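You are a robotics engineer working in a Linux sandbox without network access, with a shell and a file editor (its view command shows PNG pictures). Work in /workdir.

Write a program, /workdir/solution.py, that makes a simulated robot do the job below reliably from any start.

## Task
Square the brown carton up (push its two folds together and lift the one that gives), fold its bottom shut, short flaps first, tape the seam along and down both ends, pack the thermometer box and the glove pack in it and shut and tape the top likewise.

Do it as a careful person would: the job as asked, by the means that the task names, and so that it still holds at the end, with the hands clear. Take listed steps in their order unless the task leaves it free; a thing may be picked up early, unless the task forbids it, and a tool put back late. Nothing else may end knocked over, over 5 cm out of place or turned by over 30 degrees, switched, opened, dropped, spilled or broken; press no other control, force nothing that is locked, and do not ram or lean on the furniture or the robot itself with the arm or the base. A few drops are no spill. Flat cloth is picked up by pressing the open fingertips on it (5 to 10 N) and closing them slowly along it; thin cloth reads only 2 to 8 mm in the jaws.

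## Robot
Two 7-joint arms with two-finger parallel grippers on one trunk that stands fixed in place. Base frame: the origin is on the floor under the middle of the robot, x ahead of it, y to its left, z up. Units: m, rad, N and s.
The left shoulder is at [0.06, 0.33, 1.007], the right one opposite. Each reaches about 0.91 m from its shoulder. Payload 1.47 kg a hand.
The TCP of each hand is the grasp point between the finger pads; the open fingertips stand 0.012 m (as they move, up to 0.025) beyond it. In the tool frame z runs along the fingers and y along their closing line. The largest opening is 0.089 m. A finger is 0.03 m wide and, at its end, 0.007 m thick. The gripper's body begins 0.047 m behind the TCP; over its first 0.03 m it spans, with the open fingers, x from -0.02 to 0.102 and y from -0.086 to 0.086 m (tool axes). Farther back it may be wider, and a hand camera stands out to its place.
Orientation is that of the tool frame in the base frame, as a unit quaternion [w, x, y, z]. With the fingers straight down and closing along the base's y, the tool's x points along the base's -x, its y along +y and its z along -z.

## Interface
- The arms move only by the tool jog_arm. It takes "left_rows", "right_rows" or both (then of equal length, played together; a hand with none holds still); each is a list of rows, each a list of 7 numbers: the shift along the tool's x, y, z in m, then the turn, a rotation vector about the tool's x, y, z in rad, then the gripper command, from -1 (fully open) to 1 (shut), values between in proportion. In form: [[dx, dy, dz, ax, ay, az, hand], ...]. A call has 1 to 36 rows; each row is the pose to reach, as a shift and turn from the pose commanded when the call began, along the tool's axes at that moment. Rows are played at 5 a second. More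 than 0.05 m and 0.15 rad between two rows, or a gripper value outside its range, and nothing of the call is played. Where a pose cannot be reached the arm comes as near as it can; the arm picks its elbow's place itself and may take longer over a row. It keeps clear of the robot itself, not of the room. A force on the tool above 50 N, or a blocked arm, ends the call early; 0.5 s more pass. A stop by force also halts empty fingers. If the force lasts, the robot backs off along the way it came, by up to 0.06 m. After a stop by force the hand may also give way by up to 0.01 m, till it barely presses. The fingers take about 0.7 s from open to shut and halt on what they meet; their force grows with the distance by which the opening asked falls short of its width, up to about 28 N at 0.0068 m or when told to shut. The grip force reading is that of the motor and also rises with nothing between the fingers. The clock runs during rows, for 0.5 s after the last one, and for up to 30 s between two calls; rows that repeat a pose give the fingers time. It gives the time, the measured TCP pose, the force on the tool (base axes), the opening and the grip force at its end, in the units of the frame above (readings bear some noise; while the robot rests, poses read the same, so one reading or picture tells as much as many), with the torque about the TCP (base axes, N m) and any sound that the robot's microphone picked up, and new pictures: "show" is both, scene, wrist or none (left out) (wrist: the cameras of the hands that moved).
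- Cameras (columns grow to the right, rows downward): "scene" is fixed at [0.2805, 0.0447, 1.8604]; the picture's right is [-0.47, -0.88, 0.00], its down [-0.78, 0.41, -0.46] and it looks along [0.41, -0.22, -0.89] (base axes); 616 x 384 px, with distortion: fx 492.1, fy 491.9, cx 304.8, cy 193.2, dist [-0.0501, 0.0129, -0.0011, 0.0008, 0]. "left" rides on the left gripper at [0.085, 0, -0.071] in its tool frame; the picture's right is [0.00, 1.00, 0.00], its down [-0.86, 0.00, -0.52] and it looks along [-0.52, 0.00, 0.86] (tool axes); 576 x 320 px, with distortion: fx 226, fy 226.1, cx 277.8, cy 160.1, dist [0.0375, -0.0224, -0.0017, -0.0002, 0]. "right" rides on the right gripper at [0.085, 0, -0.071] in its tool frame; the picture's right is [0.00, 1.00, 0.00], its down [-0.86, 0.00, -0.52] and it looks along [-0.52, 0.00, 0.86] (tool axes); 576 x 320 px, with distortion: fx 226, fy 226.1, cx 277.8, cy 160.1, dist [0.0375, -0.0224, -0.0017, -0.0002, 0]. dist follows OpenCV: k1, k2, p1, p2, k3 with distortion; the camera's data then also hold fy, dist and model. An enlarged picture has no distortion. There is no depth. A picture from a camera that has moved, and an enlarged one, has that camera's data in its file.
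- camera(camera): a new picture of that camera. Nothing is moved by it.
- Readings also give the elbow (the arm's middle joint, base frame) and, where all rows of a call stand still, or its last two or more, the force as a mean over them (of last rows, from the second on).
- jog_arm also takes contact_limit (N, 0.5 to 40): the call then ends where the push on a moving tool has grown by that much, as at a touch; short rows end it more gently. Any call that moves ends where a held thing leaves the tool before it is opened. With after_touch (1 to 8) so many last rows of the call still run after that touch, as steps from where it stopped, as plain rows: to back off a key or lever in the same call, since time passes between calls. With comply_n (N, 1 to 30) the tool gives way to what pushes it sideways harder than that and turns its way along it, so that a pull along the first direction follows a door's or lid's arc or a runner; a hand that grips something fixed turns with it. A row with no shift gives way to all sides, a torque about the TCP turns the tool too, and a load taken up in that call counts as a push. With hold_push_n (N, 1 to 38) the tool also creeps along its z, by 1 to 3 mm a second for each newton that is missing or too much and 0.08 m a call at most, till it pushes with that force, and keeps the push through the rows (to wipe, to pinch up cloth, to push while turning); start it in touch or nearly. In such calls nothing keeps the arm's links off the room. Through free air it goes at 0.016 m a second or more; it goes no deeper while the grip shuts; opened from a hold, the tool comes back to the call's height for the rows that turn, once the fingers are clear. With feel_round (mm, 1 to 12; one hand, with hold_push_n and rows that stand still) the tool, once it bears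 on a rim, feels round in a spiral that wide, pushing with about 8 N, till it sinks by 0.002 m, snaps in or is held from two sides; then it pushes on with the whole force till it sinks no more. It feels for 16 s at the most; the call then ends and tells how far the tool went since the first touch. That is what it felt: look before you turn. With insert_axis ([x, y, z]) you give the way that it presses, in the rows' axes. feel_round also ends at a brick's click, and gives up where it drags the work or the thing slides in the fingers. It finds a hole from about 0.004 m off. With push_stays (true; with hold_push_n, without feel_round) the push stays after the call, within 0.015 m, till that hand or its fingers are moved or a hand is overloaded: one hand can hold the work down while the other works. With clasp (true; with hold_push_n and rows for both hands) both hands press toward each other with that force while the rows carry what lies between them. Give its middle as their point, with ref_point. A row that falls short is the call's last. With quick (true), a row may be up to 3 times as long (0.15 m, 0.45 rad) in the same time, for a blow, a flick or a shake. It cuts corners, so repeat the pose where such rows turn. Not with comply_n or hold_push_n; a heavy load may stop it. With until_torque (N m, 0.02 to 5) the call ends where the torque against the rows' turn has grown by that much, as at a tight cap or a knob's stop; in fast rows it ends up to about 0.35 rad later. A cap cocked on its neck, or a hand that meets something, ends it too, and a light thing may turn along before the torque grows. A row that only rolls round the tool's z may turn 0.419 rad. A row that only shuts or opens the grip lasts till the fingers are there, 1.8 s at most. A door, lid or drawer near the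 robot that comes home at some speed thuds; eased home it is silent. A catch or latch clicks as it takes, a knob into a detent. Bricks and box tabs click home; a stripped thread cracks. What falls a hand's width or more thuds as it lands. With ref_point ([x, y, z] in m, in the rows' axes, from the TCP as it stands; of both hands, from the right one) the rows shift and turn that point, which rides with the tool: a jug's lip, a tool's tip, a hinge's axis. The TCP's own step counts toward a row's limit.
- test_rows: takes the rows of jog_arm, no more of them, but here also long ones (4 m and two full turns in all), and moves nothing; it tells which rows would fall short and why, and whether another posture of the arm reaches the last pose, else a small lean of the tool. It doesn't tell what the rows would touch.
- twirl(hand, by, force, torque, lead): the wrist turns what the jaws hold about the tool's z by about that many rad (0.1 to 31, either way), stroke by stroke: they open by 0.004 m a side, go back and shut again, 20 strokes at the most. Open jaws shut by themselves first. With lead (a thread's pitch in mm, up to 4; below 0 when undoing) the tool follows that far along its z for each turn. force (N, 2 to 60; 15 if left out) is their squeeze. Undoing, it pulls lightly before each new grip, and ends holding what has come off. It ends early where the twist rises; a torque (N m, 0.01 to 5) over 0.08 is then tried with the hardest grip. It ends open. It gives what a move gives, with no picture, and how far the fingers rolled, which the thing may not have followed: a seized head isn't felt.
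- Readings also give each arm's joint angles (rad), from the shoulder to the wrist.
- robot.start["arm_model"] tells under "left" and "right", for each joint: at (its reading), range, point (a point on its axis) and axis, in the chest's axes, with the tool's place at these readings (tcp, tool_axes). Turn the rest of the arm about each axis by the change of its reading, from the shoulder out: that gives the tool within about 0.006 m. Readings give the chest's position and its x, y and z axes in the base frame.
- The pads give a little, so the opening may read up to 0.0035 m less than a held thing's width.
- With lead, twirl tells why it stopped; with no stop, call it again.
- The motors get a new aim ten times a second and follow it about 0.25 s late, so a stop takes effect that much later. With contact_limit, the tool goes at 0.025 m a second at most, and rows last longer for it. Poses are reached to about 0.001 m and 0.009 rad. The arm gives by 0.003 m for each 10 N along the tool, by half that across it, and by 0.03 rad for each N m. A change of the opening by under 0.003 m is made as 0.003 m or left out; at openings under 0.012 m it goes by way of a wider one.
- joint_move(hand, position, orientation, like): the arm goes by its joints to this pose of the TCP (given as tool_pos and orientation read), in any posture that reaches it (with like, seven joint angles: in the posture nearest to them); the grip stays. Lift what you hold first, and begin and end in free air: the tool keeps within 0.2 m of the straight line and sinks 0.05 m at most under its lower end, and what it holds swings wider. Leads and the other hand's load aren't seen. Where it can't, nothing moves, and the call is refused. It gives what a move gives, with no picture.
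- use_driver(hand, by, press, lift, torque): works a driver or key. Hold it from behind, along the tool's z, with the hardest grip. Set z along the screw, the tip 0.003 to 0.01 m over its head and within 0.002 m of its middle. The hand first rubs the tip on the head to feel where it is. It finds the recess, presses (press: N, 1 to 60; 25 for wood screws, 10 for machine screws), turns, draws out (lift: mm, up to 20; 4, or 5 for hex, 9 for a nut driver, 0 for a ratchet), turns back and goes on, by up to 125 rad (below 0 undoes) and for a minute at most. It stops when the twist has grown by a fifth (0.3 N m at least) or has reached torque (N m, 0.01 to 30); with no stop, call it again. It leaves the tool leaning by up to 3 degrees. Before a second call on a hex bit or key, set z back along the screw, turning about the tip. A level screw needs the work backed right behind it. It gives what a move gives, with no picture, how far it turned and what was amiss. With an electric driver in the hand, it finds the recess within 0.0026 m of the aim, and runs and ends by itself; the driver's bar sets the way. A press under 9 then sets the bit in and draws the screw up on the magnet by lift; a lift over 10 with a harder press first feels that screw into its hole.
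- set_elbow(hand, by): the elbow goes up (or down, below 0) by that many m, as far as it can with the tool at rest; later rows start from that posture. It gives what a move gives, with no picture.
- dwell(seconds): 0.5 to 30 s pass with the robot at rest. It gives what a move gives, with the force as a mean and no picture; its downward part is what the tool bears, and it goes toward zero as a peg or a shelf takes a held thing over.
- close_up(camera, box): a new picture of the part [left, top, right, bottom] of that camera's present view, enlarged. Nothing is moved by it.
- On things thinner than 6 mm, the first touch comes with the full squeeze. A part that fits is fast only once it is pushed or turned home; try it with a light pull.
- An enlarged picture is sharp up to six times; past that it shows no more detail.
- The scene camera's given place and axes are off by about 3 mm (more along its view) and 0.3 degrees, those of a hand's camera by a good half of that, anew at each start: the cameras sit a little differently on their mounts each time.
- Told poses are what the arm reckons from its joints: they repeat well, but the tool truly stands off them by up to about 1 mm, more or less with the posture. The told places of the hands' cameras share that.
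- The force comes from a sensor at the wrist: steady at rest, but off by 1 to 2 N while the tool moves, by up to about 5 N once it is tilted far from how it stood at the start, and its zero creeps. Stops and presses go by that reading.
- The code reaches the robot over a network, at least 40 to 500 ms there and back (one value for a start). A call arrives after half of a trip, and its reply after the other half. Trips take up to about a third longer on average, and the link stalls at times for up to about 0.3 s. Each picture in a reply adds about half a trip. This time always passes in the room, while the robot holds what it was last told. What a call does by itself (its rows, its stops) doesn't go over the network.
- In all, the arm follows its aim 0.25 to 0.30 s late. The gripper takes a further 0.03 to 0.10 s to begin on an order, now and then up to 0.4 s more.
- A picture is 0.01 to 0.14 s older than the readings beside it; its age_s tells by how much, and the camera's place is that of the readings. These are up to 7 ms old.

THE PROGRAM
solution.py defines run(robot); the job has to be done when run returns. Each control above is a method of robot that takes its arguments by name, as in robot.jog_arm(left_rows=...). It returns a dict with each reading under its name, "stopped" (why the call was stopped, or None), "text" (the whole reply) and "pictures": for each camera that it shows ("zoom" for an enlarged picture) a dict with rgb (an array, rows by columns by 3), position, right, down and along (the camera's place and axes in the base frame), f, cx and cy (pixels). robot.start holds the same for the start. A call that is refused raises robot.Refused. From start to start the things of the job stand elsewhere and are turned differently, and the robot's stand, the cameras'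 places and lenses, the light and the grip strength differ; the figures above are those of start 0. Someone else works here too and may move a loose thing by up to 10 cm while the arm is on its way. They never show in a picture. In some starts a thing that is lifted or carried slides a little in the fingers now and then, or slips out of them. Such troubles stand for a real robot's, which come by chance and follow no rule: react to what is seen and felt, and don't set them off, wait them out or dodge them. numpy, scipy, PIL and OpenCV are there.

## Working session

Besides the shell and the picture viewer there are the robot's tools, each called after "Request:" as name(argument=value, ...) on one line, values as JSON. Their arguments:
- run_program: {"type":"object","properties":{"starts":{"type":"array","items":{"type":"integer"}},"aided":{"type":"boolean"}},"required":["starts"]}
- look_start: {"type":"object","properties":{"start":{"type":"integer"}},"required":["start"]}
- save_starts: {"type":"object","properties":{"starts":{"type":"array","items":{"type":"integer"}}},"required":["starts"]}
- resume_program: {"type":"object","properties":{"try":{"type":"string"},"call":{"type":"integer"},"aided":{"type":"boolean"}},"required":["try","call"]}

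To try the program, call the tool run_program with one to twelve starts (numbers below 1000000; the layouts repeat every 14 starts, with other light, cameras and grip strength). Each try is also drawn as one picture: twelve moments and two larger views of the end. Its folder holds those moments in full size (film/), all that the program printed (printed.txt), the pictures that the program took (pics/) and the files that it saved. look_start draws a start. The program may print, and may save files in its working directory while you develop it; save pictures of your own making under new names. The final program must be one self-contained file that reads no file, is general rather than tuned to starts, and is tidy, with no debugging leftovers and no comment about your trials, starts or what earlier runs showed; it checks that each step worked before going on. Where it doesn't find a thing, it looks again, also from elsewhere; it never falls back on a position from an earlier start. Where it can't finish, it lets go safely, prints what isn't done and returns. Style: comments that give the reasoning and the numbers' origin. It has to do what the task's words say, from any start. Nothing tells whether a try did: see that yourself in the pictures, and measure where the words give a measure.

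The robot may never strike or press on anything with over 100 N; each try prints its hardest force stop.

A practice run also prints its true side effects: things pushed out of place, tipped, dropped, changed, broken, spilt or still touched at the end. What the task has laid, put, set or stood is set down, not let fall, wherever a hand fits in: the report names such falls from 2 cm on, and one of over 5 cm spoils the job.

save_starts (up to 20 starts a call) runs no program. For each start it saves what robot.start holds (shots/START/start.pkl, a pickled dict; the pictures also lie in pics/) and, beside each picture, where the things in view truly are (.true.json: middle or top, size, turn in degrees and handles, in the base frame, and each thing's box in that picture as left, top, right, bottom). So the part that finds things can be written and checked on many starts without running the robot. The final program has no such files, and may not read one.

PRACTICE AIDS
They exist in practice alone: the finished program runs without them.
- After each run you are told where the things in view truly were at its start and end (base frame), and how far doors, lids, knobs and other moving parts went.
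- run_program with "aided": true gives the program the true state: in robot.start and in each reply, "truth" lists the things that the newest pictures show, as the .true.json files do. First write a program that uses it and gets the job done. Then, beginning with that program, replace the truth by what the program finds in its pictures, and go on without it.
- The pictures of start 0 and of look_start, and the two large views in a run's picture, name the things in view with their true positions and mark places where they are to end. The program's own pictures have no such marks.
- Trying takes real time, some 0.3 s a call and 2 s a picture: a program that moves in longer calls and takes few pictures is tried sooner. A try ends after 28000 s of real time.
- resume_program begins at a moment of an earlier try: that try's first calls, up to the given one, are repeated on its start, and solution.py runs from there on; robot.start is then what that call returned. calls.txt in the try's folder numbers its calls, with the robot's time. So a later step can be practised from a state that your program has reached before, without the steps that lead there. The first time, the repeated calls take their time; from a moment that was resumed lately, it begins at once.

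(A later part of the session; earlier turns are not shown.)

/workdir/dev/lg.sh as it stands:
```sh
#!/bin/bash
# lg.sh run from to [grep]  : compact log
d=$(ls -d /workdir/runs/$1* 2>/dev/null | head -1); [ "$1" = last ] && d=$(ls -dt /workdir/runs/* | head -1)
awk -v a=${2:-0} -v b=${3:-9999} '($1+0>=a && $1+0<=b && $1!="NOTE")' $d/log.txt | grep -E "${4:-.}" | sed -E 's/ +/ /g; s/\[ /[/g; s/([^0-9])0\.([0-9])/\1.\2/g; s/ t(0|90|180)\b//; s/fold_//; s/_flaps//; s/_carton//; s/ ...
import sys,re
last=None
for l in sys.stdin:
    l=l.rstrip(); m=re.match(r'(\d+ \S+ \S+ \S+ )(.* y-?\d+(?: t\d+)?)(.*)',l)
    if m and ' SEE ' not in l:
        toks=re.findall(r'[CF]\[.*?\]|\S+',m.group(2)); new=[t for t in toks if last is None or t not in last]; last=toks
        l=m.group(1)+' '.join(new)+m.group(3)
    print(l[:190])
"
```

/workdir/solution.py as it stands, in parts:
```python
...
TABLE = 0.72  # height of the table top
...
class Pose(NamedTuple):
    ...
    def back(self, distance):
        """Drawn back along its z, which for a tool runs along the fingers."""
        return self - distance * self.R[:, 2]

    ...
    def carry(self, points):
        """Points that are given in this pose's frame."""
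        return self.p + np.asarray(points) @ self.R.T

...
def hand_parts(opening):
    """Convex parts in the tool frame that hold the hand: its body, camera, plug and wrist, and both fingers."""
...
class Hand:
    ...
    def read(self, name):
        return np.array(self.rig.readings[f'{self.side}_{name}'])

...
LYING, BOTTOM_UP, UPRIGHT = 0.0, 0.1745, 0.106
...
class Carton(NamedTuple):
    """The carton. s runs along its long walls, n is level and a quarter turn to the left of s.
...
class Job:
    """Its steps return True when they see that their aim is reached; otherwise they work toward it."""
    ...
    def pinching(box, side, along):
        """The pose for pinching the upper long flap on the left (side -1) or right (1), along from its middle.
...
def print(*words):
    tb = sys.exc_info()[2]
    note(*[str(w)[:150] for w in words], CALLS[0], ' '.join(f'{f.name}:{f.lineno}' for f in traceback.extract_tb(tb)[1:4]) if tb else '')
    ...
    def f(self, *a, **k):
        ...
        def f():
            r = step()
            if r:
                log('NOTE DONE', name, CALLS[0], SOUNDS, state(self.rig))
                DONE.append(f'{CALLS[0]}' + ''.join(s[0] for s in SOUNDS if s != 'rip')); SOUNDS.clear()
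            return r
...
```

Request:
run_program(starts=[117,123,124,125,126,127,128,129,130,131,132,133], aided=true)

```text
start 117: the program ran to its end; ended at 977 s after 400 calls; force stops 0; side effects: none; picture: runs/058_start117/film.png
truly, at the start (base frame, m): brown carton middle [0.641, -0.154, 0.722], turned -77.0 degrees; thermometer box middle [0.73, 0.013, 0.74], turned -6.0 degrees; brown carton inside top [0.598, -0.164, 0.793], turned -77.0 degrees; glove pack middle [0.664, 0.148, 0.739], turned -27.0 degrees; brown carton back bottom flap middle [0.589, -0.309, 0.731], turned to 0.0 degrees (shut 90.0, open 0.0); brown carton front bottom flap middle [0.557, -0.173, 0.722], turned to 0.0 degrees (shut 90.0, open 0.0); brown carton left bottom flap middle [0.553, -0.138, 0.728], turned to 0.0 degrees (shut 90.0, open 0.0); brown carton back wall middle [0.673, -0.29, 0.731], turned to 178.0 degrees (shut 90.0, open 0.0); brown carton left wall middle [0.633, -0.119, 0.728], turned to 2.0 degrees (shut 90.0, open 0.0); pleated filter middle [0.7, 0.25, 0.731], turned 180.0 degrees; brown carton back top flap middle [0.757, -0.271, 0.731], turned to 0.0 degrees (shut 90.0, open 0.0); brown carton front top flap middle [0.725, -0.134, 0.722], turned to 0.0 degrees (shut 90.0, open 0.0); brown carton left top flap middle [0.714, -0.101, 0.728], turned to 0.0 degrees (shut 90.0, open 0.0); pleated filter middle [0.7, 0.335, 0.731], turned 180.0 degrees; filter cover middle [0.795, 0.243, 0.732], turned 180.0 degrees
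truly, at the end (base frame, m): brown carton middle [0.662, -0.111, 0.772], turned -26.0 degrees; brown carton back top flap middle [0.62, -0.21, 0.823], turned to 90.1 degrees (shut 90.0, open 0.0); brown carton back wall middle [0.604, -0.242, 0.772], turned to 92.6 degrees (shut 90.0, open 0.0); brown carton left top flap middle [0.57, -0.143, 0.819], turned to 89.9 degrees (shut 90.0, open 0.0)
truly, parts that move: brown carton back bottom flap turns from 90 (shut) to 0 (open) degrees: 0 at the start, -2 to 90.3 on the way, 90 at the end; brown carton front bottom flap turns from 90 (shut) to 0 (open) degrees: 0 at the start, -1.2 to 90.3 on the way, 90 at the end; brown carton left bottom flap turns from 90 (shut) to 0 (open) degrees: 0 at the start, -0.9 to 93.9 on the way, 89.7 at the end; brown carton back wall turns from 90 (shut) to 0 (open) degrees: 178 at the start, 70.5 to 178 on the way, 92.6 at the end; brown carton left wall turns from 90 (shut) to 0 (open) degrees: 2 at the start, 2 to 109.5 on the way, 87.4 at the end; brown carton back top flap turns from 90 (shut) to 0 (open) degrees: 0 at the start, -49.4 to 90.3 on the way, 90.1 at the end; brown carton front top flap turns from 90 (shut) to 0 (open) degrees: 0 at the start, -51.7 to 90.3 on the way, 90.2 at the end; brown carton left top flap turns from 90 (shut) to 0 (open) degrees: 0 at the start, -1.3 to 92.9 on the way, 89.9 at the end
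STEPS 89 189s 232 269 296 400s 400

start 123: the program ran to its end; ended at 1027 s after 396 calls; force stops 0; side effects: none; picture: runs/058_start123/film.png
truly, at the start (base frame, m): thermometer box middle [0.63, 0.018, 0.74], turned -16.0 degrees; brown carton inside top [0.644, -0.174, 0.793], turned -86.0 degrees; glove pack middle [0.759, 0.149, 0.739], turned -15.0 degrees; brown carton back bottom flap middle [0.612, -0.316, 0.731], turned to 0.0 degrees (shut 90.0, open 0.0); brown carton front bottom flap middle [0.602, -0.177, 0.722], turned to 0.0 degrees (shut 90.0, open 0.0); brown carton left bottom flap middle [0.603, -0.142, 0.728], turned to 0.0 degrees (shut 90.0, open 0.0); pleated filter middle [0.65, 0.335, 0.731], turned 180.0 degrees; brown carton back wall middle [0.698, -0.31, 0.731], turned to 178.0 degrees (shut 90.0, open 0.0)
truly, at the end (base frame, m): brown carton middle [0.632, -0.118, 0.772], turned -23.0 degrees; brown carton back top flap middle [0.59, -0.218, 0.823], turned to 90.1 degrees (shut 90.0, open 0.0); brown carton left top flap middle [0.539, -0.156, 0.819], turned to 89.9 degrees (shut 90.0, open 0.0); brown carton back wall middle [0.576, -0.251, 0.772], turned to 90.8 degrees (shut 90.0, open 0.0); brown carton left wall middle [0.506, -0.142, 0.772], turned to 89.2 degrees (shut 90.0, open 0.0)
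truly, parts that move: brown carton back bottom flap turns from 90 (shut) to 0 (open) degrees: 0 at the start, -2 to 90.3 on the way, 90 at the end; brown carton front bottom flap turns from 90 (shut) to 0 (open) degrees: 0 at the start, -0.5 to 90.3 on the way, 90 at the end; brown carton left bottom flap turns from 90 (shut) to 0 (open) degrees: 0 at the start, 0 to 94.8 on the way, 89.7 at the end; brown carton back wall turns from 90 (shut) to 0 (open) degrees: 178 at the start, 74.5 to 178 on the way, 90.8 at the end; brown carton left wall turns from 90 (shut) to 0 (open) degrees: 2 at the start, 2 to 105.5 on the way, 89.2 at the end; brown carton back top flap turns from 90 (shut) to 0 (open) degrees: 0 at the start, -52.1 to 90.3 on the way, 90.1 at the end; brown carton left top flap turns from 90 (shut) to 0 (open) degrees: 0 at the start, -0.5 to 93 on the way, 89.9 at the end; brown carton front top flap turns from 90 (shut) to 0 (open) degrees: 0 at the start, -48 to 90.3 on the way, 90.3 at the end
STEPS 109 209s 233 269 296 396ss 396

start 124: the program ran to its end; ended at 1286 s after 460 calls; force stops 0; side effects: none; picture: runs/058_start124/film.png
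truly, at the start (base frame, m): brown carton middle [0.673, -0.177, 0.722], turned -89.0 degrees; thermometer box middle [0.717, -0.015, 0.74], turned -2.0 degrees; brown carton inside top [0.628, -0.178, 0.793], turned -89.0 degrees; glove pack middle [0.607, 0.127, 0.739], turned 5.0 degrees; pleated filter middle [0.65, 0.25, 0.731], turned 180.0 degrees; pleated filter middle [0.65, 0.335, 0.731], turned 180.0 degrees; filter cover middle [0.745, 0.243, 0.732], turned 180.0 degrees; filter cover middle [0.745, 0.335, 0.732], turned 180.0 degrees; brown carton front bottom flap middle [0.586, -0.178, 0.722], turned to 0.0 degrees (shut 90.0, open 0.0); brown carton left bottom flap middle [0.589, -0.143, 0.728], turned to 0.0 degrees (shut 90.0, open 0.0); brown carton back bottom flap middle [0.589, -0.318, 0.731], turned to 0.0 degrees (shut 90.0, open 0.0); outlet cover middle [0.835, 0.33, 0.731], turned 180.0 degrees; brown carton left wall middle [0.672, -0.142, 0.728], turned to 2.0 degrees (shut 90.0, open 0.0); brown carton back wall middle [0.675, -0.317, 0.731], turned to 178.0 degrees (shut 90.0, open 0.0)
truly, at the end (base frame, m): brown carton middle [0.631, -0.124, 0.772], turned -25.0 degrees; brown carton back top flap middle [0.59, -0.224, 0.823], turned to 90.1 degrees (shut 90.0, open 0.0); brown carton back wall middle [0.575, -0.256, 0.772], turned to 92.1 degrees (shut 90.0, open 0.0); brown carton left top flap middle [0.539, -0.159, 0.819], turned to 89.8 degrees (shut 90.0, open 0.0); brown carton left wall middle [0.506, -0.146, 0.772], turned to 87.9 degrees (shut 90.0, open 0.0); brown carton front top flap middle [0.616, -0.157, 0.823], turned to 90.2 degrees (shut 90.0, open 0.0); brown carton right top flap middle [0.667, -0.221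, 0.819], turned to 89.8 degrees (shut 90.0, open 0.0)
truly, parts that move: brown carton front bottom flap turns from 90 (shut) to 0 (open) degrees: 0 at the start, -1.8 to 90.3 on the way, 90 at the end; brown carton left bottom flap turns from 90 (shut) to 0 (open) degrees: 0 at the start, 0 to 94 on the way, 89.7 at the end; brown carton back bottom flap turns from 90 (shut) to 0 (open) degrees: 0 at the start, -5.5 to 90.3 on the way, 90 at the end; brown carton left wall turns from 90 (shut) to 0 (open) degrees: 2 at the start, 2 to 104.5 on the way, 87.9 at the end; brown carton back wall turns from 90 (shut) to 0 (open) degrees: 178 at the start, 75.5 to 178 on the way, 92.1 at the end; brown carton back top flap turns from 90 (shut) to 0 (open) degrees: 0 at the start, -51.9 to 90.3 on the way, 90.1 at the end; brown carton left top flap turns from 90 (shut) to 0 (open) degrees: 0 at the start, 0 to 93.8 on the way, 89.8 at the end; brown carton front top flap turns from 90 (shut) to 0 (open) degrees: 0 at the start, -50 to 90.3 on the way, 90.2 at the end
While trying to shut and tape its bottom: the tape gun has slipped out of the right hand 137 f:1455 shut:1012 tape:1138
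While trying to shut and tape its bottom: the tape gun has slid far in the fingers 169 f:1455 shut:1012 tape:1145
STEPS 90 255ts 297 334 361 460ss 460

start 125: the program ran to its end; ended at 820 s after 329 calls; force stops 0; side effects: none; picture: runs/058_start125/film.png
truly, at the start (base frame, m): brown carton middle [0.661, -0.192, 0.722], turned -71.0 degrees; thermometer box middle [0.783, -0.018, 0.74], turned -6.0 degrees; brown carton inside top [0.619, -0.207, 0.793], turned -71.0 degrees; glove pack middle [0.729, 0.118, 0.739], turned -26.0 degrees; pleated filter middle [0.7, 0.25, 0.731], turned 180.0 degrees; filter cover middle [0.795, 0.243, 0.732], turned 180.0 degrees; pleated filter middle [0.7, 0.335, 0.731], turned 180.0 degrees; filter cover middle [0.795, 0.335, 0.732], turned 180.0 degrees; brown carton left bottom flap middle [0.572, -0.186, 0.728], turned to 0.0 degrees (shut 90.0, open 0.0); brown carton left top flap middle [0.727, -0.132, 0.728], turned to 0.0 degrees (shut 90.0, open 0.0); brown carton front bottom flap middle [0.579, -0.22, 0.722], turned to 0.0 degrees (shut 90.0, open 0.0); outlet cover middle [0.885, 0.33, 0.731], turned 180.0 degrees; brown carton left wall middle [0.649, -0.159, 0.728], turned to 2.0 degrees (shut 90.0, open 0.0); brown carton front top flap middle [0.743, -0.164, 0.722], turned to 0.0 degrees (shut 90.0, open 0.0); brown carton back bottom flap middle [0.625, -0.352, 0.731], turned to 0.0 degrees (shut 90.0, open 0.0); brown carton right bottom flap middle [0.64, -0.384, 0.724], turned to -0.0 degrees (shut 90.0, open 0.0)
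truly, at the end (base frame, m): brown carton middle [0.658, -0.109, 0.772], turned -23.0 degrees; thermometer box middle [0.783, -0.018, 0.74], turned -6.0 degrees; glove pack middle [0.729, 0.118, 0.739], turned -26.0 degrees; brown carton back top flap middle [0.608, -0.244, 0.859], turned to -0.1 degrees (shut 90.0, open 0.0); brown carton left top flap middle [0.534, -0.136, 0.855], turned to 0.0 degrees (shut 90.0, open 0.0); brown carton back wall middle [0.608, -0.244, 0.772], turned to 92.8 degrees (shut 90.0, open 0.0)
truly, parts that move: brown carton left bottom flap turns from 90 (shut) to 0 (open) degrees: 0 at the start, 0 to 93.6 on the way, 89.8 at the end; brown carton left top flap turns from 90 (shut) to 0 (open) degrees: 0 at the start, 0 to 0 on the way, 0 at the end; brown carton front bottom flap turns from 90 (shut) to 0 (open) degrees: 0 at the start, -4.3 to 90.3 on the way, 90.2 at the end; brown carton left wall turns from 90 (shut) to 0 (open) degrees: 2 at the start, 2 to 104 on the way, 87.2 at the end; brown carton front top flap turns from 90 (shut) to 0 (open) degrees: 0 at the start, -1.2 to 2.9 on the way, 0.4 at the end; brown carton back bottom flap turns from 90 (shut) to 0 (open) degrees: 0 at the start, -3.6 to 90.3 on the way, 90 at the end; brown carton right bottom flap turns from 90 (shut) to 0 (open) degrees: -0 at the start, -0.4 to 93.4 on the way, 89.8 at the end; brown carton back wall turns from 90 (shut) to 0 (open) degrees: 178 at the start, 76 to 178 on the way, 92.8 at the end
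While trying to turn it over: the left hand has no free way 244 f:1455 turn_over:1206 set_square:988
While trying to turn it over: the left hand has no free way 258 f:1455 turn_over:1206 set_square:988
While trying to turn it over: the left hand has no free way 272 f:1455 turn_over:1206 set_square:988
While trying to turn it over: the left hand has no free way 286 f:1455 turn_over:1206 set_square:988
While trying to turn it over: the left hand has no free way 300 f:1455 turn_over:1206 set_square:988
Not done: turn it over; pack the thermometer box; pack the glove pack; shut and tape its top; put the tape gun back 302 
STEPS 109 209s

start 126: the program ran to its end; ended at 952 s after 378 calls; force stops 0; side effects: none; picture: runs/058_start126/film.png
truly, at the start (base frame, m): thermometer box middle [0.76, 0.0, 0.74], turned -21.0 degrees; brown carton inside top [0.632, -0.214, 0.793], turned -106.0 degrees; glove pack middle [0.741, 0.105, 0.739], turned 0.0 degrees; brown carton back bottom flap middle [0.554, -0.338, 0.731], turned to 0.0 degrees (shut 90.0, open 0.0); brown carton front bottom flap middle [0.592, -0.203, 0.722], turned to 0.0 degrees (shut 90.0, open 0.0); brown carton left bottom flap middle [0.605, -0.17, 0.728], turned to 0.0 degrees (shut 90.0, open 0.0); pleated filter middle [0.65, 0.335, 0.731], turned 180.0 degrees; brown carton back wall middle [0.637, -0.361, 0.731], turned to 178.0 degrees (shut 90.0, open 0.0); brown carton left wall middle [0.684, -0.192, 0.728], turned to 2.0 degrees (shut 90.0, open 0.0); filter cover middle [0.745, 0.335, 0.732], turned 180.0 degrees
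truly, at the end (base frame, m): brown carton middle [0.633, -0.115, 0.772], turned -23.0 degrees; brown carton back top flap middle [0.596, -0.216, 0.823], turned to 90.1 degrees (shut 90.0, open 0.0); brown carton left top flap middle [0.543, -0.153, 0.819], turned to 89.9 degrees (shut 90.0, open 0.0); brown carton back wall middle [0.582, -0.249, 0.772], turned to 92.2 degrees (shut 90.0, open 0.0); brown carton left wall middle [0.509, -0.141, 0.772], turned to 87.8 degrees (shut 90.0, open 0.0)
truly, parts that move: brown carton back bottom flap turns from 90 (shut) to 0 (open) degrees: 0 at the start, -3.2 to 90.3 on the way, 90 at the end; brown carton front bottom flap turns from 90 (shut) to 0 (open) degrees: 0 at the start, 0 to 90.3 on the way, 90 at the end; brown carton left bottom flap turns from 90 (shut) to 0 (open) degrees: 0 at the start, 0 to 95 on the way, 89.7 at the end; brown carton back wall turns from 90 (shut) to 0 (open) degrees: 178 at the start, 74.5 to 178 on the way, 92.2 at the end; brown carton left wall turns from 90 (shut) to 0 (open) degrees: 2 at the start, 2 to 105.5 on the way, 87.8 at the end; brown carton back top flap turns from 90 (shut) to 0 (open) degrees: 0 at the start, -51 to 90.3 on the way, 90.1 at the end; brown carton left top flap turns from 90 (shut) to 0 (open) degrees: 0 at the start, 0 to 94.4 on the way, 89.9 at the end; brown carton front top flap turns from 90 (shut) to 0 (open) degrees: 0 at the start, -50 to 90.3 on the way, 90.3 at the end
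STEPS 89 190s 215 251 278 378ss 378

start 127: the program ran to its end; ended at 1144 s after 456 calls; force stops 0; side effects: none; picture: runs/058_start127/film.png
truly, at the start (base frame, m): brown carton middle [0.667, -0.218, 0.722], turned -78.0 degrees; thermometer box middle [0.79, -0.027, 0.74], turned 3.0 degrees; brown carton inside top [0.623, -0.227, 0.793], turned -78.0 degrees; glove pack middle [0.735, 0.07, 0.739], turned -7.0 degrees; brown carton back bottom flap middle [0.61, -0.372, 0.731], turned to 0.0 degrees (shut 90.0, open 0.0); brown carton front bottom flap middle [0.582, -0.235, 0.722], turned to 0.0 degrees (shut 90.0, open 0.0); brown carton left bottom flap middle [0.579, -0.2, 0.728], turned to 0.0 degrees (shut 90.0, open 0.0); brown carton back wall middle [0.695, -0.355, 0.731], turned to 178.0 degrees (shut 90.0, open 0.0); brown carton left wall middle [0.66, -0.183, 0.728], turned to 2.0 degrees (shut 90.0, open 0.0); brown carton back top flap middle [0.78, -0.337, 0.731], turned to 0.0 degrees (shut 90.0, open 0.0); brown carton front top flap middle [0.751, -0.2, 0.722], turned to 0.0 degrees (shut 90.0, open 0.0); brown carton left top flap middle [0.74, -0.167, 0.728], turned to 0.0 degrees (shut 90.0, open 0.0); red tape gun middle [0.788, -0.552, 0.749], turned 31.0 degrees
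truly, at the end (base frame, m): brown carton middle [0.637, -0.118, 0.772], turned -24.0 degrees; brown carton back top flap middle [0.599, -0.219, 0.823], turned to 90.1 degrees (shut 90.0, open 0.0); brown carton back wall middle [0.584, -0.252, 0.772], turned to 92.6 degrees (shut 90.0, open 0.0); brown carton left top flap middle [0.546, -0.154, 0.819], turned to 89.9 degrees (shut 90.0, open 0.0); brown carton left wall middle [0.513, -0.141, 0.772], turned to 87.4 degrees (shut 90.0, open 0.0)
truly, parts that move: brown carton back bottom flap turns from 90 (shut) to 0 (open) degrees: 0 at the start, -2.8 to 90.3 on the way, 90 at the end; brown carton front bottom flap turns from 90 (shut) to 0 (open) degrees: 0 at the start, -0.1 to 90.3 on the way, 90 at the end; brown carton left bottom flap turns from 90 (shut) to 0 (open) degrees: 0 at the start, 0 to 93.8 on the way, 89.7 at the end; brown carton back wall turns from 90 (shut) to 0 (open) degrees: 178 at the start, 74.5 to 178 on the way, 92.6 at the end; brown carton left wall turns from 90 (shut) to 0 (open) degrees: 2 at the start, 2 to 105.5 on the way, 87.4 at the end; brown carton back top flap turns from 90 (shut) to 0 (open) degrees: 0 at the start, -51 to 90.3 on the way, 90.1 at the end; brown carton front top flap turns from 90 (shut) to 0 (open) degrees: 0 at the start, -50 to 90.3 on the way, 90.2 at the end; brown carton left top flap turns from 90 (shut) to 0 (open) degrees: 0 at the start, 0 to 93.3 on the way, 89.9 at the end
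While trying to pack the thermometer box: the thermometer box is not held by its middle 258 f:1455 <lambda>:838 put_in:1272
STEPS 108 207s 232 309 336 456ss 456

start 128: the program ran to its end; ended at 1162 s after 428 calls; force stops 0; side effects: none; picture: runs/058_start128/film.png
truly, at the start (base frame, m): brown carton middle [0.616, -0.152, 0.722], turned -92.0 degrees; thermometer box middle [0.753, 0.037, 0.74], turned -5.0 degrees; brown carton inside top [0.571, -0.15, 0.793], turned -92.0 degrees; glove pack middle [0.705, 0.138, 0.739], turned -2.0 degrees; brown carton back bottom flap middle [0.525, -0.289, 0.731], turned to 0.0 degrees (shut 90.0, open 0.0); brown carton front bottom flap middle [0.53, -0.149, 0.722], turned to 0.0 degrees (shut 90.0, open 0.0); brown carton left bottom flap middle [0.535, -0.114, 0.728], turned to 0.0 degrees (shut 90.0, open 0.0); pleated filter middle [0.65, 0.25, 0.731], turned 180.0 degrees; brown carton back wall middle [0.612, -0.291, 0.731], turned to 178.0 degrees (shut 90.0, open 0.0); brown carton left wall middle [0.617, -0.117, 0.728], turned to 2.0 degrees (shut 90.0, open 0.0); pleated filter middle [0.65, 0.335, 0.731], turned 180.0 degrees; filter cover middle [0.745, 0.243, 0.732], turned 180.0 degrees
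truly, at the end (base frame, m): brown carton middle [0.638, -0.124, 0.772], turned -25.0 degrees; brown carton back top flap middle [0.598, -0.224, 0.823], turned to 90.1 degrees (shut 90.0, open 0.0); brown carton left top flap middle [0.547, -0.159, 0.819], turned to 89.9 degrees (shut 90.0, open 0.0); brown carton back wall middle [0.583, -0.257, 0.772], turned to 92.4 degrees (shut 90.0, open 0.0); brown carton left wall middle [0.514, -0.146, 0.772], turned to 87.6 degrees (shut 90.0, open 0.0)
truly, parts that move: brown carton back bottom flap turns from 90 (shut) to 0 (open) degrees: 0 at the start, -3.2 to 90.3 on the way, 90 at the end; brown carton front bottom flap turns from 90 (shut) to 0 (open) degrees: 0 at the start, 0 to 90.3 on the way, 90 at the end; brown carton left bottom flap turns from 90 (shut) to 0 (open) degrees: 0 at the start, 0 to 94.6 on the way, 89.7 at the end; brown carton back wall turns from 90 (shut) to 0 (open) degrees: 178 at the start, 75.3 to 178 on the way, 92.4 at the end; brown carton left wall turns from 90 (shut) to 0 (open) degrees: 2 at the start, 2 to 104.7 on the way, 87.6 at the end; brown carton back top flap turns from 90 (shut) to 0 (open) degrees: 0 at the start, -51.2 to 90.3 on the way, 90.1 at the end; brown carton front top flap turns from 90 (shut) to 0 (open) degrees: 0 at the start, -50.8 to 90.3 on the way, 90.2 at the end; brown carton left top flap turns from 90 (shut) to 0 (open) degrees: 0 at the start, -1.2 to 93.9 on the way, 89.9 at the end
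While trying to pack the thermometer box: the thermometer box has slipped out of the left hand 233 f:1455 <lambda>:838 put_in:1261
While trying to pack the glove pack: the glove pack has slipped out of the left hand 282 f:1455 <lambda>:839 put_in:1267
STEPS 88 189s 213 265 310t 427ss 427

start 129: the program ran to its end; ended at 1002 s after 405 calls; force stops 0; side effects: none; picture: runs/058_start129/film.png
truly, at the start (base frame, m): thermometer box middle [0.724, -0.011, 0.74], turned 2.0 degrees; brown carton inside top [0.661, -0.183, 0.793], turned -117.0 degrees; glove pack middle [0.624, 0.112, 0.739], turned 0.0 degrees; pleated filter middle [0.65, 0.25, 0.731], turned 180.0 degrees; brown carton back bottom flap middle [0.561, -0.289, 0.731], turned to 0.0 degrees (shut 90.0, open 0.0); brown carton right bottom flap middle [0.548, -0.322, 0.724], turned to -0.0 degrees (shut 90.0, open 0.0); pleated filter middle [0.65, 0.335, 0.731], turned 180.0 degrees; brown carton front bottom flap middle [0.624, -0.164, 0.722], turned to 0.0 degrees (shut 90.0, open 0.0); filter cover middle [0.745, 0.243, 0.732], turned 180.0 degrees; brown carton left bottom flap middle [0.643, -0.134, 0.728], turned to 0.0 degrees (shut 90.0, open 0.0); brown carton back wall middle [0.638, -0.328, 0.731], turned to 178.0 degrees (shut 90.0, open 0.0); filter cover middle [0.745, 0.335, 0.732], turned 180.0 degrees
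truly, at the end (base frame, m): brown carton middle [0.631, -0.119, 0.772], turned -22.0 degrees; brown carton back top flap middle [0.594, -0.221, 0.823], turned to 90.2 degrees (shut 90.0, open 0.0); brown carton left top flap middle [0.541, -0.159, 0.819], turned to 89.9 degrees (shut 90.0, open 0.0); brown carton back wall middle [0.581, -0.254, 0.772], turned to 92.0 degrees (shut 90.0, open 0.0); brown carton left wall middle [0.507, -0.146, 0.772], turned to 88.0 degrees (shut 90.0, open 0.0)
truly, parts that move: brown carton back bottom flap turns from 90 (shut) to 0 (open) degrees: 0 at the start, -2.6 to 90.3 on the way, 90 at the end; brown carton right bottom flap turns from 90 (shut) to 0 (open) degrees: -0 at the start, -0 to 93.5 on the way, 89.7 at the end; brown carton front bottom flap turns from 90 (shut) to 0 (open) degrees: 0 at the start, -2 to 90.3 on the way, 90 at the end; brown carton left bottom flap turns from 90 (shut) to 0 (open) degrees: 0 at the start, 0 to 93.7 on the way, 89.7 at the end; brown carton back wall turns from 90 (shut) to 0 (open) degrees: 178 at the start, 74.8 to 178 on the way, 92 at the end; brown carton left wall turns from 90 (shut) to 0 (open) degrees: 2 at the start, 2 to 105.2 on the way, 88 at the end; brown carton back top flap turns from 90 (shut) to 0 (open) degrees: 0 at the start, -51.6 to 90.3 on the way, 90.2 at the end; brown carton front top flap turns from 90 (shut) to 0 (open) degrees: 0 at the start, -49.5 to 90.3 on the way, 90.3 at the end
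STEPS 99 219s 244 280 307 405ss 405

start 130: the program ran to its end; ended at 591 s after 249 calls; force stops 0; side effects: none; picture: runs/058_start130/film.png
truly, at the start (base frame, m): thermometer box middle [0.649, 0.009, 0.74], turned 4.0 degrees; brown carton inside top [0.642, -0.149, 0.793], turned -87.0 degrees; glove pack middle [0.721, 0.098, 0.739], turned 6.0 degrees; pleated filter middle [0.65, 0.25, 0.731], turned 180.0 degrees; brown carton back bottom flap middle [0.607, -0.291, 0.731], turned to 0.0 degrees (shut 90.0, open 0.0); pleated filter middle [0.65, 0.335, 0.731], turned 180.0 degrees; brown carton front bottom flap middle [0.601, -0.151, 0.722], turned to 0.0 degrees (shut 90.0, open 0.0); brown carton left bottom flap middle [0.603, -0.116, 0.728], turned to 0.0 degrees (shut 90.0, open 0.0); filter cover middle [0.745, 0.243, 0.732], turned 180.0 degrees; brown carton back wall middle [0.694, -0.286, 0.731], turned to 178.0 degrees (shut 90.0, open 0.0); filter cover middle [0.745, 0.335, 0.732], turned 180.0 degrees; brown carton left wall middle [0.685, -0.112, 0.728], turned to 2.0 degrees (shut 90.0, open 0.0); brown carton back top flap middle [0.78, -0.282, 0.731], turned to 0.0 degrees (shut 90.0, open 0.0); outlet cover middle [0.835, 0.33, 0.731], turned 180.0 degrees; brown carton front top flap middle [0.773, -0.143, 0.722], turned to 0.0 degrees (shut 90.0, open 0.0); brown carton left top flap middle [0.768, -0.108, 0.728], turned to 0.0 degrees (shut 90.0, open 0.0)
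truly, at the end (base frame, m): brown carton middle [0.633, -0.125, 0.841], turned 154.0 degrees; thermometer box middle [0.649, 0.009, 0.74], turned 4.0 degrees; brown carton inside top [0.602, -0.19, 0.886], turned 154.0 degrees; glove pack middle [0.721, 0.098, 0.739], turned 6.0 degrees; brown carton back bottom flap middle [0.553, -0.245, 0.928], turned to -0.9 degrees (shut 90.0, open 0.0); brown carton right bottom flap middle [0.497, -0.138, 0.924], turned to -0.2 degrees (shut 90.0, open 0.0); brown carton back wall middle [0.553, -0.245, 0.841], turned to 98.2 degrees (shut 90.0, open 0.0); brown carton right wall middle [0.497, -0.138, 0.841], turned to 81.8 degrees (shut 90.0, open 0.0); brown carton left bottom flap middle [0.689, -0.232, 0.924], turned to 0.0 degrees (shut 90.0, open 0.0); brown carton back top flap middle [0.553, -0.245, 0.755], turned to 0.1 degrees (shut 90.0, open 0.0); brown carton front bottom flap middle [0.633, -0.126, 0.928], turned to 1.4 degrees (shut 90.0, open 0.0); brown carton left wall middle [0.689, -0.232, 0.841], turned to 81.8 degrees (shut 90.0, open 0.0); brown carton right top flap middle [0.497, -0.138, 0.759], turned to -0.0 degrees (shut 90.0, open 0.0)
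truly, parts that move: brown carton back bottom flap turns from 90 (shut) to 0 (open) degrees: 0 at the start, -2.2 to 1.4 on the way, -0.9 at the end; brown carton front bottom flap turns from 90 (shut) to 0 (open) degrees: 0 at the start, 0 to 2.9 on the way, 1.4 at the end; brown carton left bottom flap turns from 90 (shut) to 0 (open) degrees: 0 at the start, 0 to 0 on the way, 0 at the end; brown carton back wall turns from 90 (shut) to 0 (open) degrees: 178 at the start, 75.1 to 178 on the way, 98.2 at the end; brown carton left wall turns from 90 (shut) to 0 (open) degrees: 2 at the start, 2 to 104.9 on the way, 81.8 at the end; brown carton back top flap turns from 90 (shut) to 0 (open) degrees: 0 at the start, -0.2 to 0.1 on the way, 0.1 at the end; brown carton front top flap turns from 90 (shut) to 0 (open) degrees: 0 at the start, 0 to 3.1 on the way, 1.8 at the end; brown carton left top flap turns from 90 (shut) to 0 (open) degrees: 0 at the start, 0 to 0 on the way, 0 at the end
While trying to square the carton up: the left hand has no free way 99 f:1455 square_up:872 set_square:988
While trying to square the carton up: the left hand has no free way 112 f:1455 square_up:872 set_square:988
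While trying to square the carton up: the left hand has no free way 125 f:1455 square_up:872 set_square:988
While trying to square the carton up: the left hand has no free way 138 f:1455 square_up:872 set_square:988
While trying to square the carton up: the left hand has no free way 151 f:1455 square_up:872 set_square:988
While trying to square the carton up: the left hand has no free way 164 f:1455 square_up:872 set_square:988
While trying to square the carton up: the left hand has no free way 177 f:1455 square_up:872 set_square:988
While trying to square the carton up: the left hand has no free way 190 f:1455 square_up:872 set_square:988
While trying to square the carton up: the left hand has no free way 203 f:1455 square_up:872 set_square:988
Not done: square the carton up; shut and tape its bottom; turn it over; pack the thermometer box; pack the glove pack; shut and tape its top; put the tape gun b 204 
STEPS

start 131: the program ran to its end; ended at 1187 s after 485 calls; force stops 0; side effects: none; picture: runs/058_start131/film.png
truly, at the start (base frame, m): brown carton middle [0.641, -0.154, 0.722], turned -77.0 degrees; thermometer box middle [0.73, 0.013, 0.74], turned -6.0 degrees; brown carton inside top [0.598, -0.164, 0.793], turned -77.0 degrees; glove pack middle [0.664, 0.148, 0.739], turned -27.0 degrees; brown carton left bottom flap middle [0.553, -0.138, 0.728], turned to 0.0 degrees (shut 90.0, open 0.0); brown carton front bottom flap middle [0.557, -0.173, 0.722], turned to 0.0 degrees (shut 90.0, open 0.0); brown carton back bottom flap middle [0.589, -0.309, 0.731], turned to 0.0 degrees (shut 90.0, open 0.0); brown carton left wall middle [0.633, -0.119, 0.728], turned to 2.0 degrees (shut 90.0, open 0.0); brown carton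 back wall middle [0.673, -0.29, 0.731], turned to 178.0 degrees (shut 90.0, open 0.0); pleated filter middle [0.7, 0.25, 0.731], turned 180.0 degrees
truly, at the end (base frame, m): brown carton middle [0.655, -0.116, 0.772], turned -25.0 degrees; brown carton back top flap middle [0.616, -0.216, 0.823], turned to 90.1 degrees (shut 90.0, open 0.0); brown carton left top flap middle [0.563, -0.151, 0.819], turned to 89.9 degrees (shut 90.0, open 0.0); brown carton back wall middle [0.601, -0.249, 0.772], turned to 92.7 degrees (shut 90.0, open 0.0)
truly, parts that move: brown carton left bottom flap turns from 90 (shut) to 0 (open) degrees: 0 at the start, 0 to 92.7 on the way, 89.7 at the end; brown carton front bottom flap turns from 90 (shut) to 0 (open) degrees: 0 at the start, 0 to 90.3 on the way, 90 at the end; brown carton back bottom flap turns from 90 (shut) to 0 (open) degrees: 0 at the start, -3.4 to 90.3 on the way, 90 at the end; brown carton left wall turns from 90 (shut) to 0 (open) degrees: 2 at the start, 2 to 104.5 on the way, 87.3 at the end; brown carton back wall turns from 90 (shut) to 0 (open) degrees: 178 at the start, 75.5 to 178 on the way, 92.7 at the end; brown carton back top flap turns from 90 (shut) to 0 (open) degrees: 0 at the start, -51.5 to 90.3 on the way, 90.1 at the end; brown carton left top flap turns from 90 (shut) to 0 (open) degrees: 0 at the start, 0 to 92.6 on the way, 89.9 at the end; brown carton front top flap turns from 90 (shut) to 0 (open) degrees: 0 at the start, -49.1 to 90.3 on the way, 90.3 at the end
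While trying to shut and tape its bottom: the tape gun has slipped out of the right hand 249 f:1455 shut:1015 set_down:1347
While trying to pack the thermometer box: the thermometer box is not held by its middle 330 f:1455 <lambda>:838 put_in:1272
While letting go with the left hand: the thermometer box has slipped out of the left hand 332 release:1361 set_down:1347 move:263
STEPS 89 260sst 303 361t 388 485s 485

start 132: the program ran to its end; ended at 930 s after 373 calls; force stops 0; side effects: none; picture: runs/058_start132/film.png
truly, at the start (base frame, m): brown carton middle [0.618, -0.161, 0.722], turned -89.0 degrees; thermometer box middle [0.674, 0.044, 0.74], turned -2.0 degrees; brown carton inside top [0.574, -0.162, 0.793], turned -89.0 degrees; glove pack middle [0.681, 0.152, 0.739], turned 1.0 degrees; brown carton back bottom flap middle [0.535, -0.302, 0.731], turned to 0.0 degrees (shut 90.0, open 0.0); brown carton back wall middle [0.621, -0.301, 0.731], turned to 178.0 degrees (shut 90.0, open 0.0); brown carton front bottom flap middle [0.532, -0.163, 0.722], turned to 0.0 degrees (shut 90.0, open 0.0); pleated filter middle [0.65, 0.25, 0.731], turned 180.0 degrees; brown carton left bottom flap middle [0.535, -0.127, 0.728], turned to 0.0 degrees (shut 90.0, open 0.0); brown carton back top flap middle [0.707, -0.299, 0.731], turned to 0.0 degrees (shut 90.0, open 0.0); brown carton left wall middle [0.617, -0.126, 0.728], turned to 2.0 degrees (shut 90.0, open 0.0); pleated filter middle [0.65, 0.335, 0.731], turned 180.0 degrees; filter cover middle [0.745, 0.243, 0.732], turned 180.0 degrees; brown carton front top flap middle [0.704, -0.159, 0.722], turned to 0.0 degrees (shut 90.0, open 0.0); brown carton left top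 flap middle [0.7, -0.124, 0.728], turned to 0.0 degrees (shut 90.0, open 0.0)
truly, at the end (base frame, m): brown carton middle [0.628, -0.118, 0.772], turned -23.0 degrees; brown carton back top flap middle [0.592, -0.22, 0.823], turned to 90.2 degrees (shut 90.0, open 0.0); brown carton left top flap middle [0.538, -0.157, 0.819], turned to 89.9 degrees (shut 90.0, open 0.0); brown carton back wall middle [0.578, -0.253, 0.772], turned to 92.7 degrees (shut 90.0, open 0.0); brown carton left wall middle [0.504, -0.144, 0.772], turned to 87.3 degrees (shut 90.0, open 0.0)
truly, parts that move: brown carton back bottom flap turns from 90 (shut) to 0 (open) degrees: 0 at the start, -2.4 to 90.3 on the way, 90 at the end; brown carton back wall turns from 90 (shut) to 0 (open) degrees: 178 at the start, 75.4 to 178 on the way, 92.7 at the end; brown carton front bottom flap turns from 90 (shut) to 0 (open) degrees: 0 at the start, -0.1 to 90.3 on the way, 90 at the end; brown carton left bottom flap turns from 90 (shut) to 0 (open) degrees: 0 at the start, 0 to 94.2 on the way, 89.7 at the end; brown carton back top flap turns from 90 (shut) to 0 (open) degrees: 0 at the start, -51.9 to 90.3 on the way, 90.2 at the end; brown carton left wall turns from 90 (shut) to 0 (open) degrees: 2 at the start, 2 to 104.6 on the way, 87.3 at the end; brown carton front top flap turns from 90 (shut) to 0 (open) degrees: 0 at the start, -49.9 to 90.3 on the way, 90.3 at the end; brown carton left top flap turns from 90 (shut) to 0 (open) degrees: 0 at the start, 0 to 92.7 on the way, 89.9 at the end
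STEPS 89 185s 210 246 273 373ss 373

start 133: the program ran to its end; ended at 1058 s after 376 calls; force stops 0; side effects: none; picture: runs/058_start133/film.png
truly, at the start (base frame, m): brown carton middle [0.67, -0.139, 0.722], turned -87.0 degrees; thermometer box middle [0.728, 0.04, 0.74], turned 4.0 degrees; brown carton inside top [0.626, -0.141, 0.793], turned -87.0 degrees; glove pack middle [0.642, 0.145, 0.739], turned -11.0 degrees; brown carton back bottom flap middle [0.59, -0.283, 0.731], turned to 0.0 degrees (shut 90.0, open 0.0); pleated filter middle [0.65, 0.25, 0.731], turned 180.0 degrees; brown carton back wall middle [0.677, -0.279, 0.731], turned to 178.0 degrees (shut 90.0, open 0.0); pleated filter middle [0.65, 0.335, 0.731], turned 180.0 degrees; filter cover middle [0.745, 0.243, 0.732], turned 180.0 degrees; brown carton back top flap middle [0.763, -0.275, 0.731], turned to 0.0 degrees (shut 90.0, open 0.0); brown carton front bottom flap middle [0.584, -0.143, 0.722], turned to 0.0 degrees (shut 90.0, open 0.0); filter cover middle [0.745, 0.335, 0.732], turned 180.0 degrees; red tape gun middle [0.732, -0.537, 0.749], turned 11.0 degrees; brown carton left bottom flap middle [0.586, -0.108, 0.728], turned to 0.0 degrees (shut 90.0, open 0.0); brown carton left wall middle [0.669, -0.104, 0.728], turned to 2.0 degrees (shut 90.0, open 0.0); brown carton front top flap middle [0.757, -0.135, 0.722], turned to 0.0 degrees (shut 90.0, open 0.0)
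truly, at the end (base frame, m): brown carton middle [0.626, -0.111, 0.772], turned -22.0 degrees; brown carton back top flap middle [0.59, -0.213, 0.823], turned to 90.1 degrees (shut 90.0, open 0.0); brown carton left top flap middle [0.536, -0.151, 0.819], turned to 89.9 degrees (shut 90.0, open 0.0); brown carton back wall middle [0.577, -0.246, 0.772], turned to 91.7 degrees (shut 90.0, open 0.0); brown carton left wall middle [0.502, -0.139, 0.772], turned to 88.3 degrees (shut 90.0, open 0.0)
truly, parts that move: brown carton back bottom flap turns from 90 (shut) to 0 (open) degrees: 0 at the start, -3.1 to 90.3 on the way, 90 at the end; brown carton back wall turns from 90 (shut) to 0 (open) degrees: 178 at the start, 74.5 to 178 on the way, 91.7 at the end; brown carton back top flap turns from 90 (shut) to 0 (open) degrees: 0 at the start, -51.3 to 90.3 on the way, 90.1 at the end; brown carton front bottom flap turns from 90 (shut) to 0 (open) degrees: 0 at the start, -0.6 to 90.3 on the way, 90 at the end; brown carton left bottom flap turns from 90 (shut) to 0 (open) degrees: 0 at the start, 0 to 94 on the way, 89.7 at the end; brown carton left wall turns from 90 (shut) to 0 (open) degrees: 2 at the start, 2 to 105.5 on the way, 88.3 at the end; brown carton front top flap turns from 90 (shut) to 0 (open) degrees: 0 at the start, -49 to 90.3 on the way, 90.3 at the end; brown carton left top flap turns from 90 (shut) to 0 (open) degrees: 0 at the start, 0 to 93.1 on the way, 89.9 at the end
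STEPS 89 188s 213 249 276 376ss 376
```

```bash
cd /workdir; dev/lg.sh 058_start130 78 104 | sed -E 's/(Th|Gl|Gun)\([^)]*\) ?//g'; grep -n -i -E "refus" runs/058_start130/calls.txt | head -5; sed -n 95,125p runs/058_start130/calls.txt | cut -c1-230
```

```text
78 pinch:948 [0,0,4]3 [1,-1,0]3 sk60 C[.581 -.178 .841] y155
79 set_square:991 [0,0,-1]3 [1,-2,-1]3 bB-2 fB3 sk105 C[.614 -.196 .847] y154 t89
80 set_square:991 [0,0,-1]3 [1,-2,-1]3 sk90 C[.602 -.19 .847]
81 set_square:992 [-1,0,3]3 [1,0,1]3 fB2 fT3 C[.602 -.19 .842]
82 unpinch:954 [-1,0,3]3 [1,-1,0]25 sk82 C[.594 -.185 .842]
83 unpinch:954 [0,0,-1]25 [1,-1,0]25 fT2 C[.593 -.185 .841]
84 unpinch:955 [1,0,-1]25 [0,-1,0]25 
85 find:857 [1,0,-1]25 [1,-1,0]25 
86 find:857 [0,0,0]25 [1,-1,0]25 
87 find:858 [0,-1,0]25 [1,-1,0]89 
88 find:858 [0,0,0]25 [0,0,0]89 
89 SEE 8 right carton [.598 -.184] y154.4 sk79 d.17 [4, -1, 6, 3] | fT2 sk82 C[.593 -.185 .841] y154
90 set_square:988 [0,0,-1]25 [0,0,0]32 
91 set_square:988 [0,0,0]25 [0,-1,0]32 
92 set_square:988 [0,0,0]32 [0,-1,0]32 
93 set_square:988 [0,0,0]32 [1,-1,0]32 
94 set_square:988 [0,-1,-1]32 [1,-1,0]32 
95 set_square:988 [0,-1,-1]32 [0,-1,0]32 
96 set_square:988 [0,0,-1]32 [0,-1,0]32 
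97 set_square:988 [0,0,-1]32 [0,-1,0]32 
98 set_square:988 [0,0,-1]32 [0,-1,0]32 
99 set_square:988 [0,0,0]32 [1,-1,0]32 
100 let_go:1368 [0,0,0]32 [0,-1,0]32 
101 find:858 [0,0,0]32 [0,-1,0]89 
102 find:858 [0,0,0]32 [1,0,0]89 
103 SEE 9 right carton [.598 -.185] y154.6 sk80 d.17 [3, -2, 10, 3] | sk82 C[.593 -.185 .841] y154
104 set_square:988 [0,0,0]32 [0,0,0]32 
95 244.7 s joint_move
96 246.0 s joint_move
97 250.2 s joint_move
98 254.7 s joint_move
99 258.3 s joint_move
100 261.1 s joint_move
101 262.9 s jog_arm
102 270.1 s joint_move
103 270.2 s camera
104 274.0 s jog_arm
105 279.4 s joint_move
106 282.2 s joint_move
107 283.8 s joint_move
108 286.5 s joint_move
109 287.8 s joint_move
110 292.1 s joint_move
111 296.3 s joint_move
112 299.9 s joint_move
113 302.8 s joint_move
114 304.5 s jog_arm
115 311.7 s joint_move
116 311.8 s camera
117 316.0 s jog_arm
118 321.3 s joint_move
119 323.2 s joint_move
120 324.9 s joint_move
121 326.8 s joint_move
122 328.2 s joint_move
123 332.4 s joint_move
124 336.9 s joint_move
125 340.5 s joint_move
```

```bash
cd /workdir; dev/lg.sh 058_start125 225 250 'SEE' ; cat > tmp/d1.py <<'E'
exec(open('/workdir/solution.py').read().split('# ---- development')[0])
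from scipy.optimize import nnls
def dist(A,B):
    M=np.vstack([np.hstack([A.T,-B.T]),np.r_[np.ones(len(A)),np.zeros(len(B))]*100,np.r_[np.zeros(len(A)),np.ones(len(B))]*100])
    x,r=nnls(M,np.r_[0,0,0,100,100],maxiter=2000); return r
for grips,fl in (((0.035,0.015),(0,0,0,0)),((0.035,0.015),(4,0,6,0)),((0.035,0.015),(2,0,2,0)),((0.035,0.015),(-4,0,-4,0)),((0.006,-0.038),(0,0,0,0)),((0.006,-0.038),(-4,0,-4,0))):
    hh=[]
    for sk in (40,55,62,70,80,90,100,110,137):
        box=Carton(np.array([.57,-.17,TABLE]),154,BOTTOM_UP,sk,fl)
        H=[[(Job.pinching(box,sd,al).back(.09)+.02*Z).carry(p) for p in hand_parts(.032)] for sd,al in zip((1,-1),grips)]
        d=[(dist(a,b),i,j) for i,a in enumerate(H[0]) for j,b in enumerate(H[1])]
        hh.append('%d:%.3f(%d%d)'%(sk,*min(d)))
    print(grips,fl,*hh)
E
python3 tmp/d1.py; for d in runs/057* runs/058*; do awk '/SEE.*carton/{l=$0} /set_square:988/{if (l!="") {n=0; keep=l; l=""} n++} /pinch:946/{if (keep!="") print n, keep; keep=""}' $d/log.txt | sed -E 's/ +/ /g; s/ [0-9]+ SEE.*\] y[0-9.]+//; s/\|.*//' | awk '$1>3' | tr '\n' ';'; done
```

```text
234 SEE 19 right carton [.633 -.17 ] y157.2 sk85 d.11 [4, -2, 9, -2] | bB90 fB90 lB90 rB90 sk87 C[.633 -.176 .772] y-23
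249 SEE 20 right carton [.633 -.172] y157.6 sk86 d.11 [2, -3, 15, 0] | bB90 fB90 lB90 rB90 sk87 C[.633 -.176 .772] y-23
(0.035, 0.015) (0, 0, 0, 0) 40:0.003(03) 55:0.012(40) 62:0.005(40) 70:0.013(40) 80:0.011(45) 90:0.005(45) 100:0.000(45) 110:0.004(45) 137:0.010(00)
(0.035, 0.015) (4, 0, 6, 0) 40:0.000(10) 55:0.000(00) 62:0.000(00) 70:0.000(00) 80:0.000(00) 90:0.000(00) 100:0.000(00) 110:0.000(00) 137:0.000(01)
(0.035, 0.015) (2, 0, 2, 0) 40:0.000(33) 55:0.003(00) 62:0.001(40) 70:0.000(40) 80:0.001(45) 90:0.000(45) 100:0.000(45) 110:0.001(05) 137:0.010(01)
(0.035, 0.015) (-4, 0, -4, 0) 40:0.024(00) 55:0.024(40) 62:0.030(40) 70:0.033(45) 80:0.031(45) 90:0.026(45) 100:0.021(45) 110:0.021(45) 137:0.028(00)
(0.006, -0.038) (0, 0, 0, 0) 40:0.018(33) 55:0.019(00) 62:0.019(40) 70:0.014(40) 80:0.019(40) 90:0.012(45) 100:0.003(45) 110:0.000(45) 137:0.000(00)
(0.006, -0.038) (-4, 0, -4, 0) 40:0.039(00) 55:0.037(40) 62:0.036(40) 70:0.039(40) 80:0.039(45) 90:0.032(45) 100:0.023(45) 110:0.014(45) 137:0.010(05)
4 t90;4 t90;4 t90;4 t90;4 t90;4 t90;4 t90;4 t90;4 t90;4 t90;4 t90;4 t90;4 t90;4 t90;4 t90;4 t90;4 t90;4 sk86 d0.11 [4, -1, -1, 0] ;4 t90;4 t90;4 t90;4 t90;4 t90;4 t90;4 t90;4 t90;4 t90;4 sk91 d0.11 [-23, 0, -23, 0] ;4 t90;4 t90;4 sk91 d0.11 [-22, -1, -22, 1] ;4 t90;4 t90;4 t90;4 t90;4 sk86 d0.11 [5, 0, 0, 1] ;4 t90;4 t90;4 t90;4 t90;4 t90;4 sk89 d0.11 [1, -2, 2, -2] ;4 t90;4 t90;4 t90;4 t90;4 t90;4 t90;4 t90;4 t90;4 sk92 d0.11 [-22, 3, -24, 2] ;4 t90;4 t90;4 sk91 d0.11 [-23, -1, -23, -1] ;4 t90;4 t90;4 t90;4 t90;4 t90;4 t90;4 t90;4 sk88 d0.11 [8, 0, -3, 6] ;4 t90;4 t90;4 t90;4 t90;
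```

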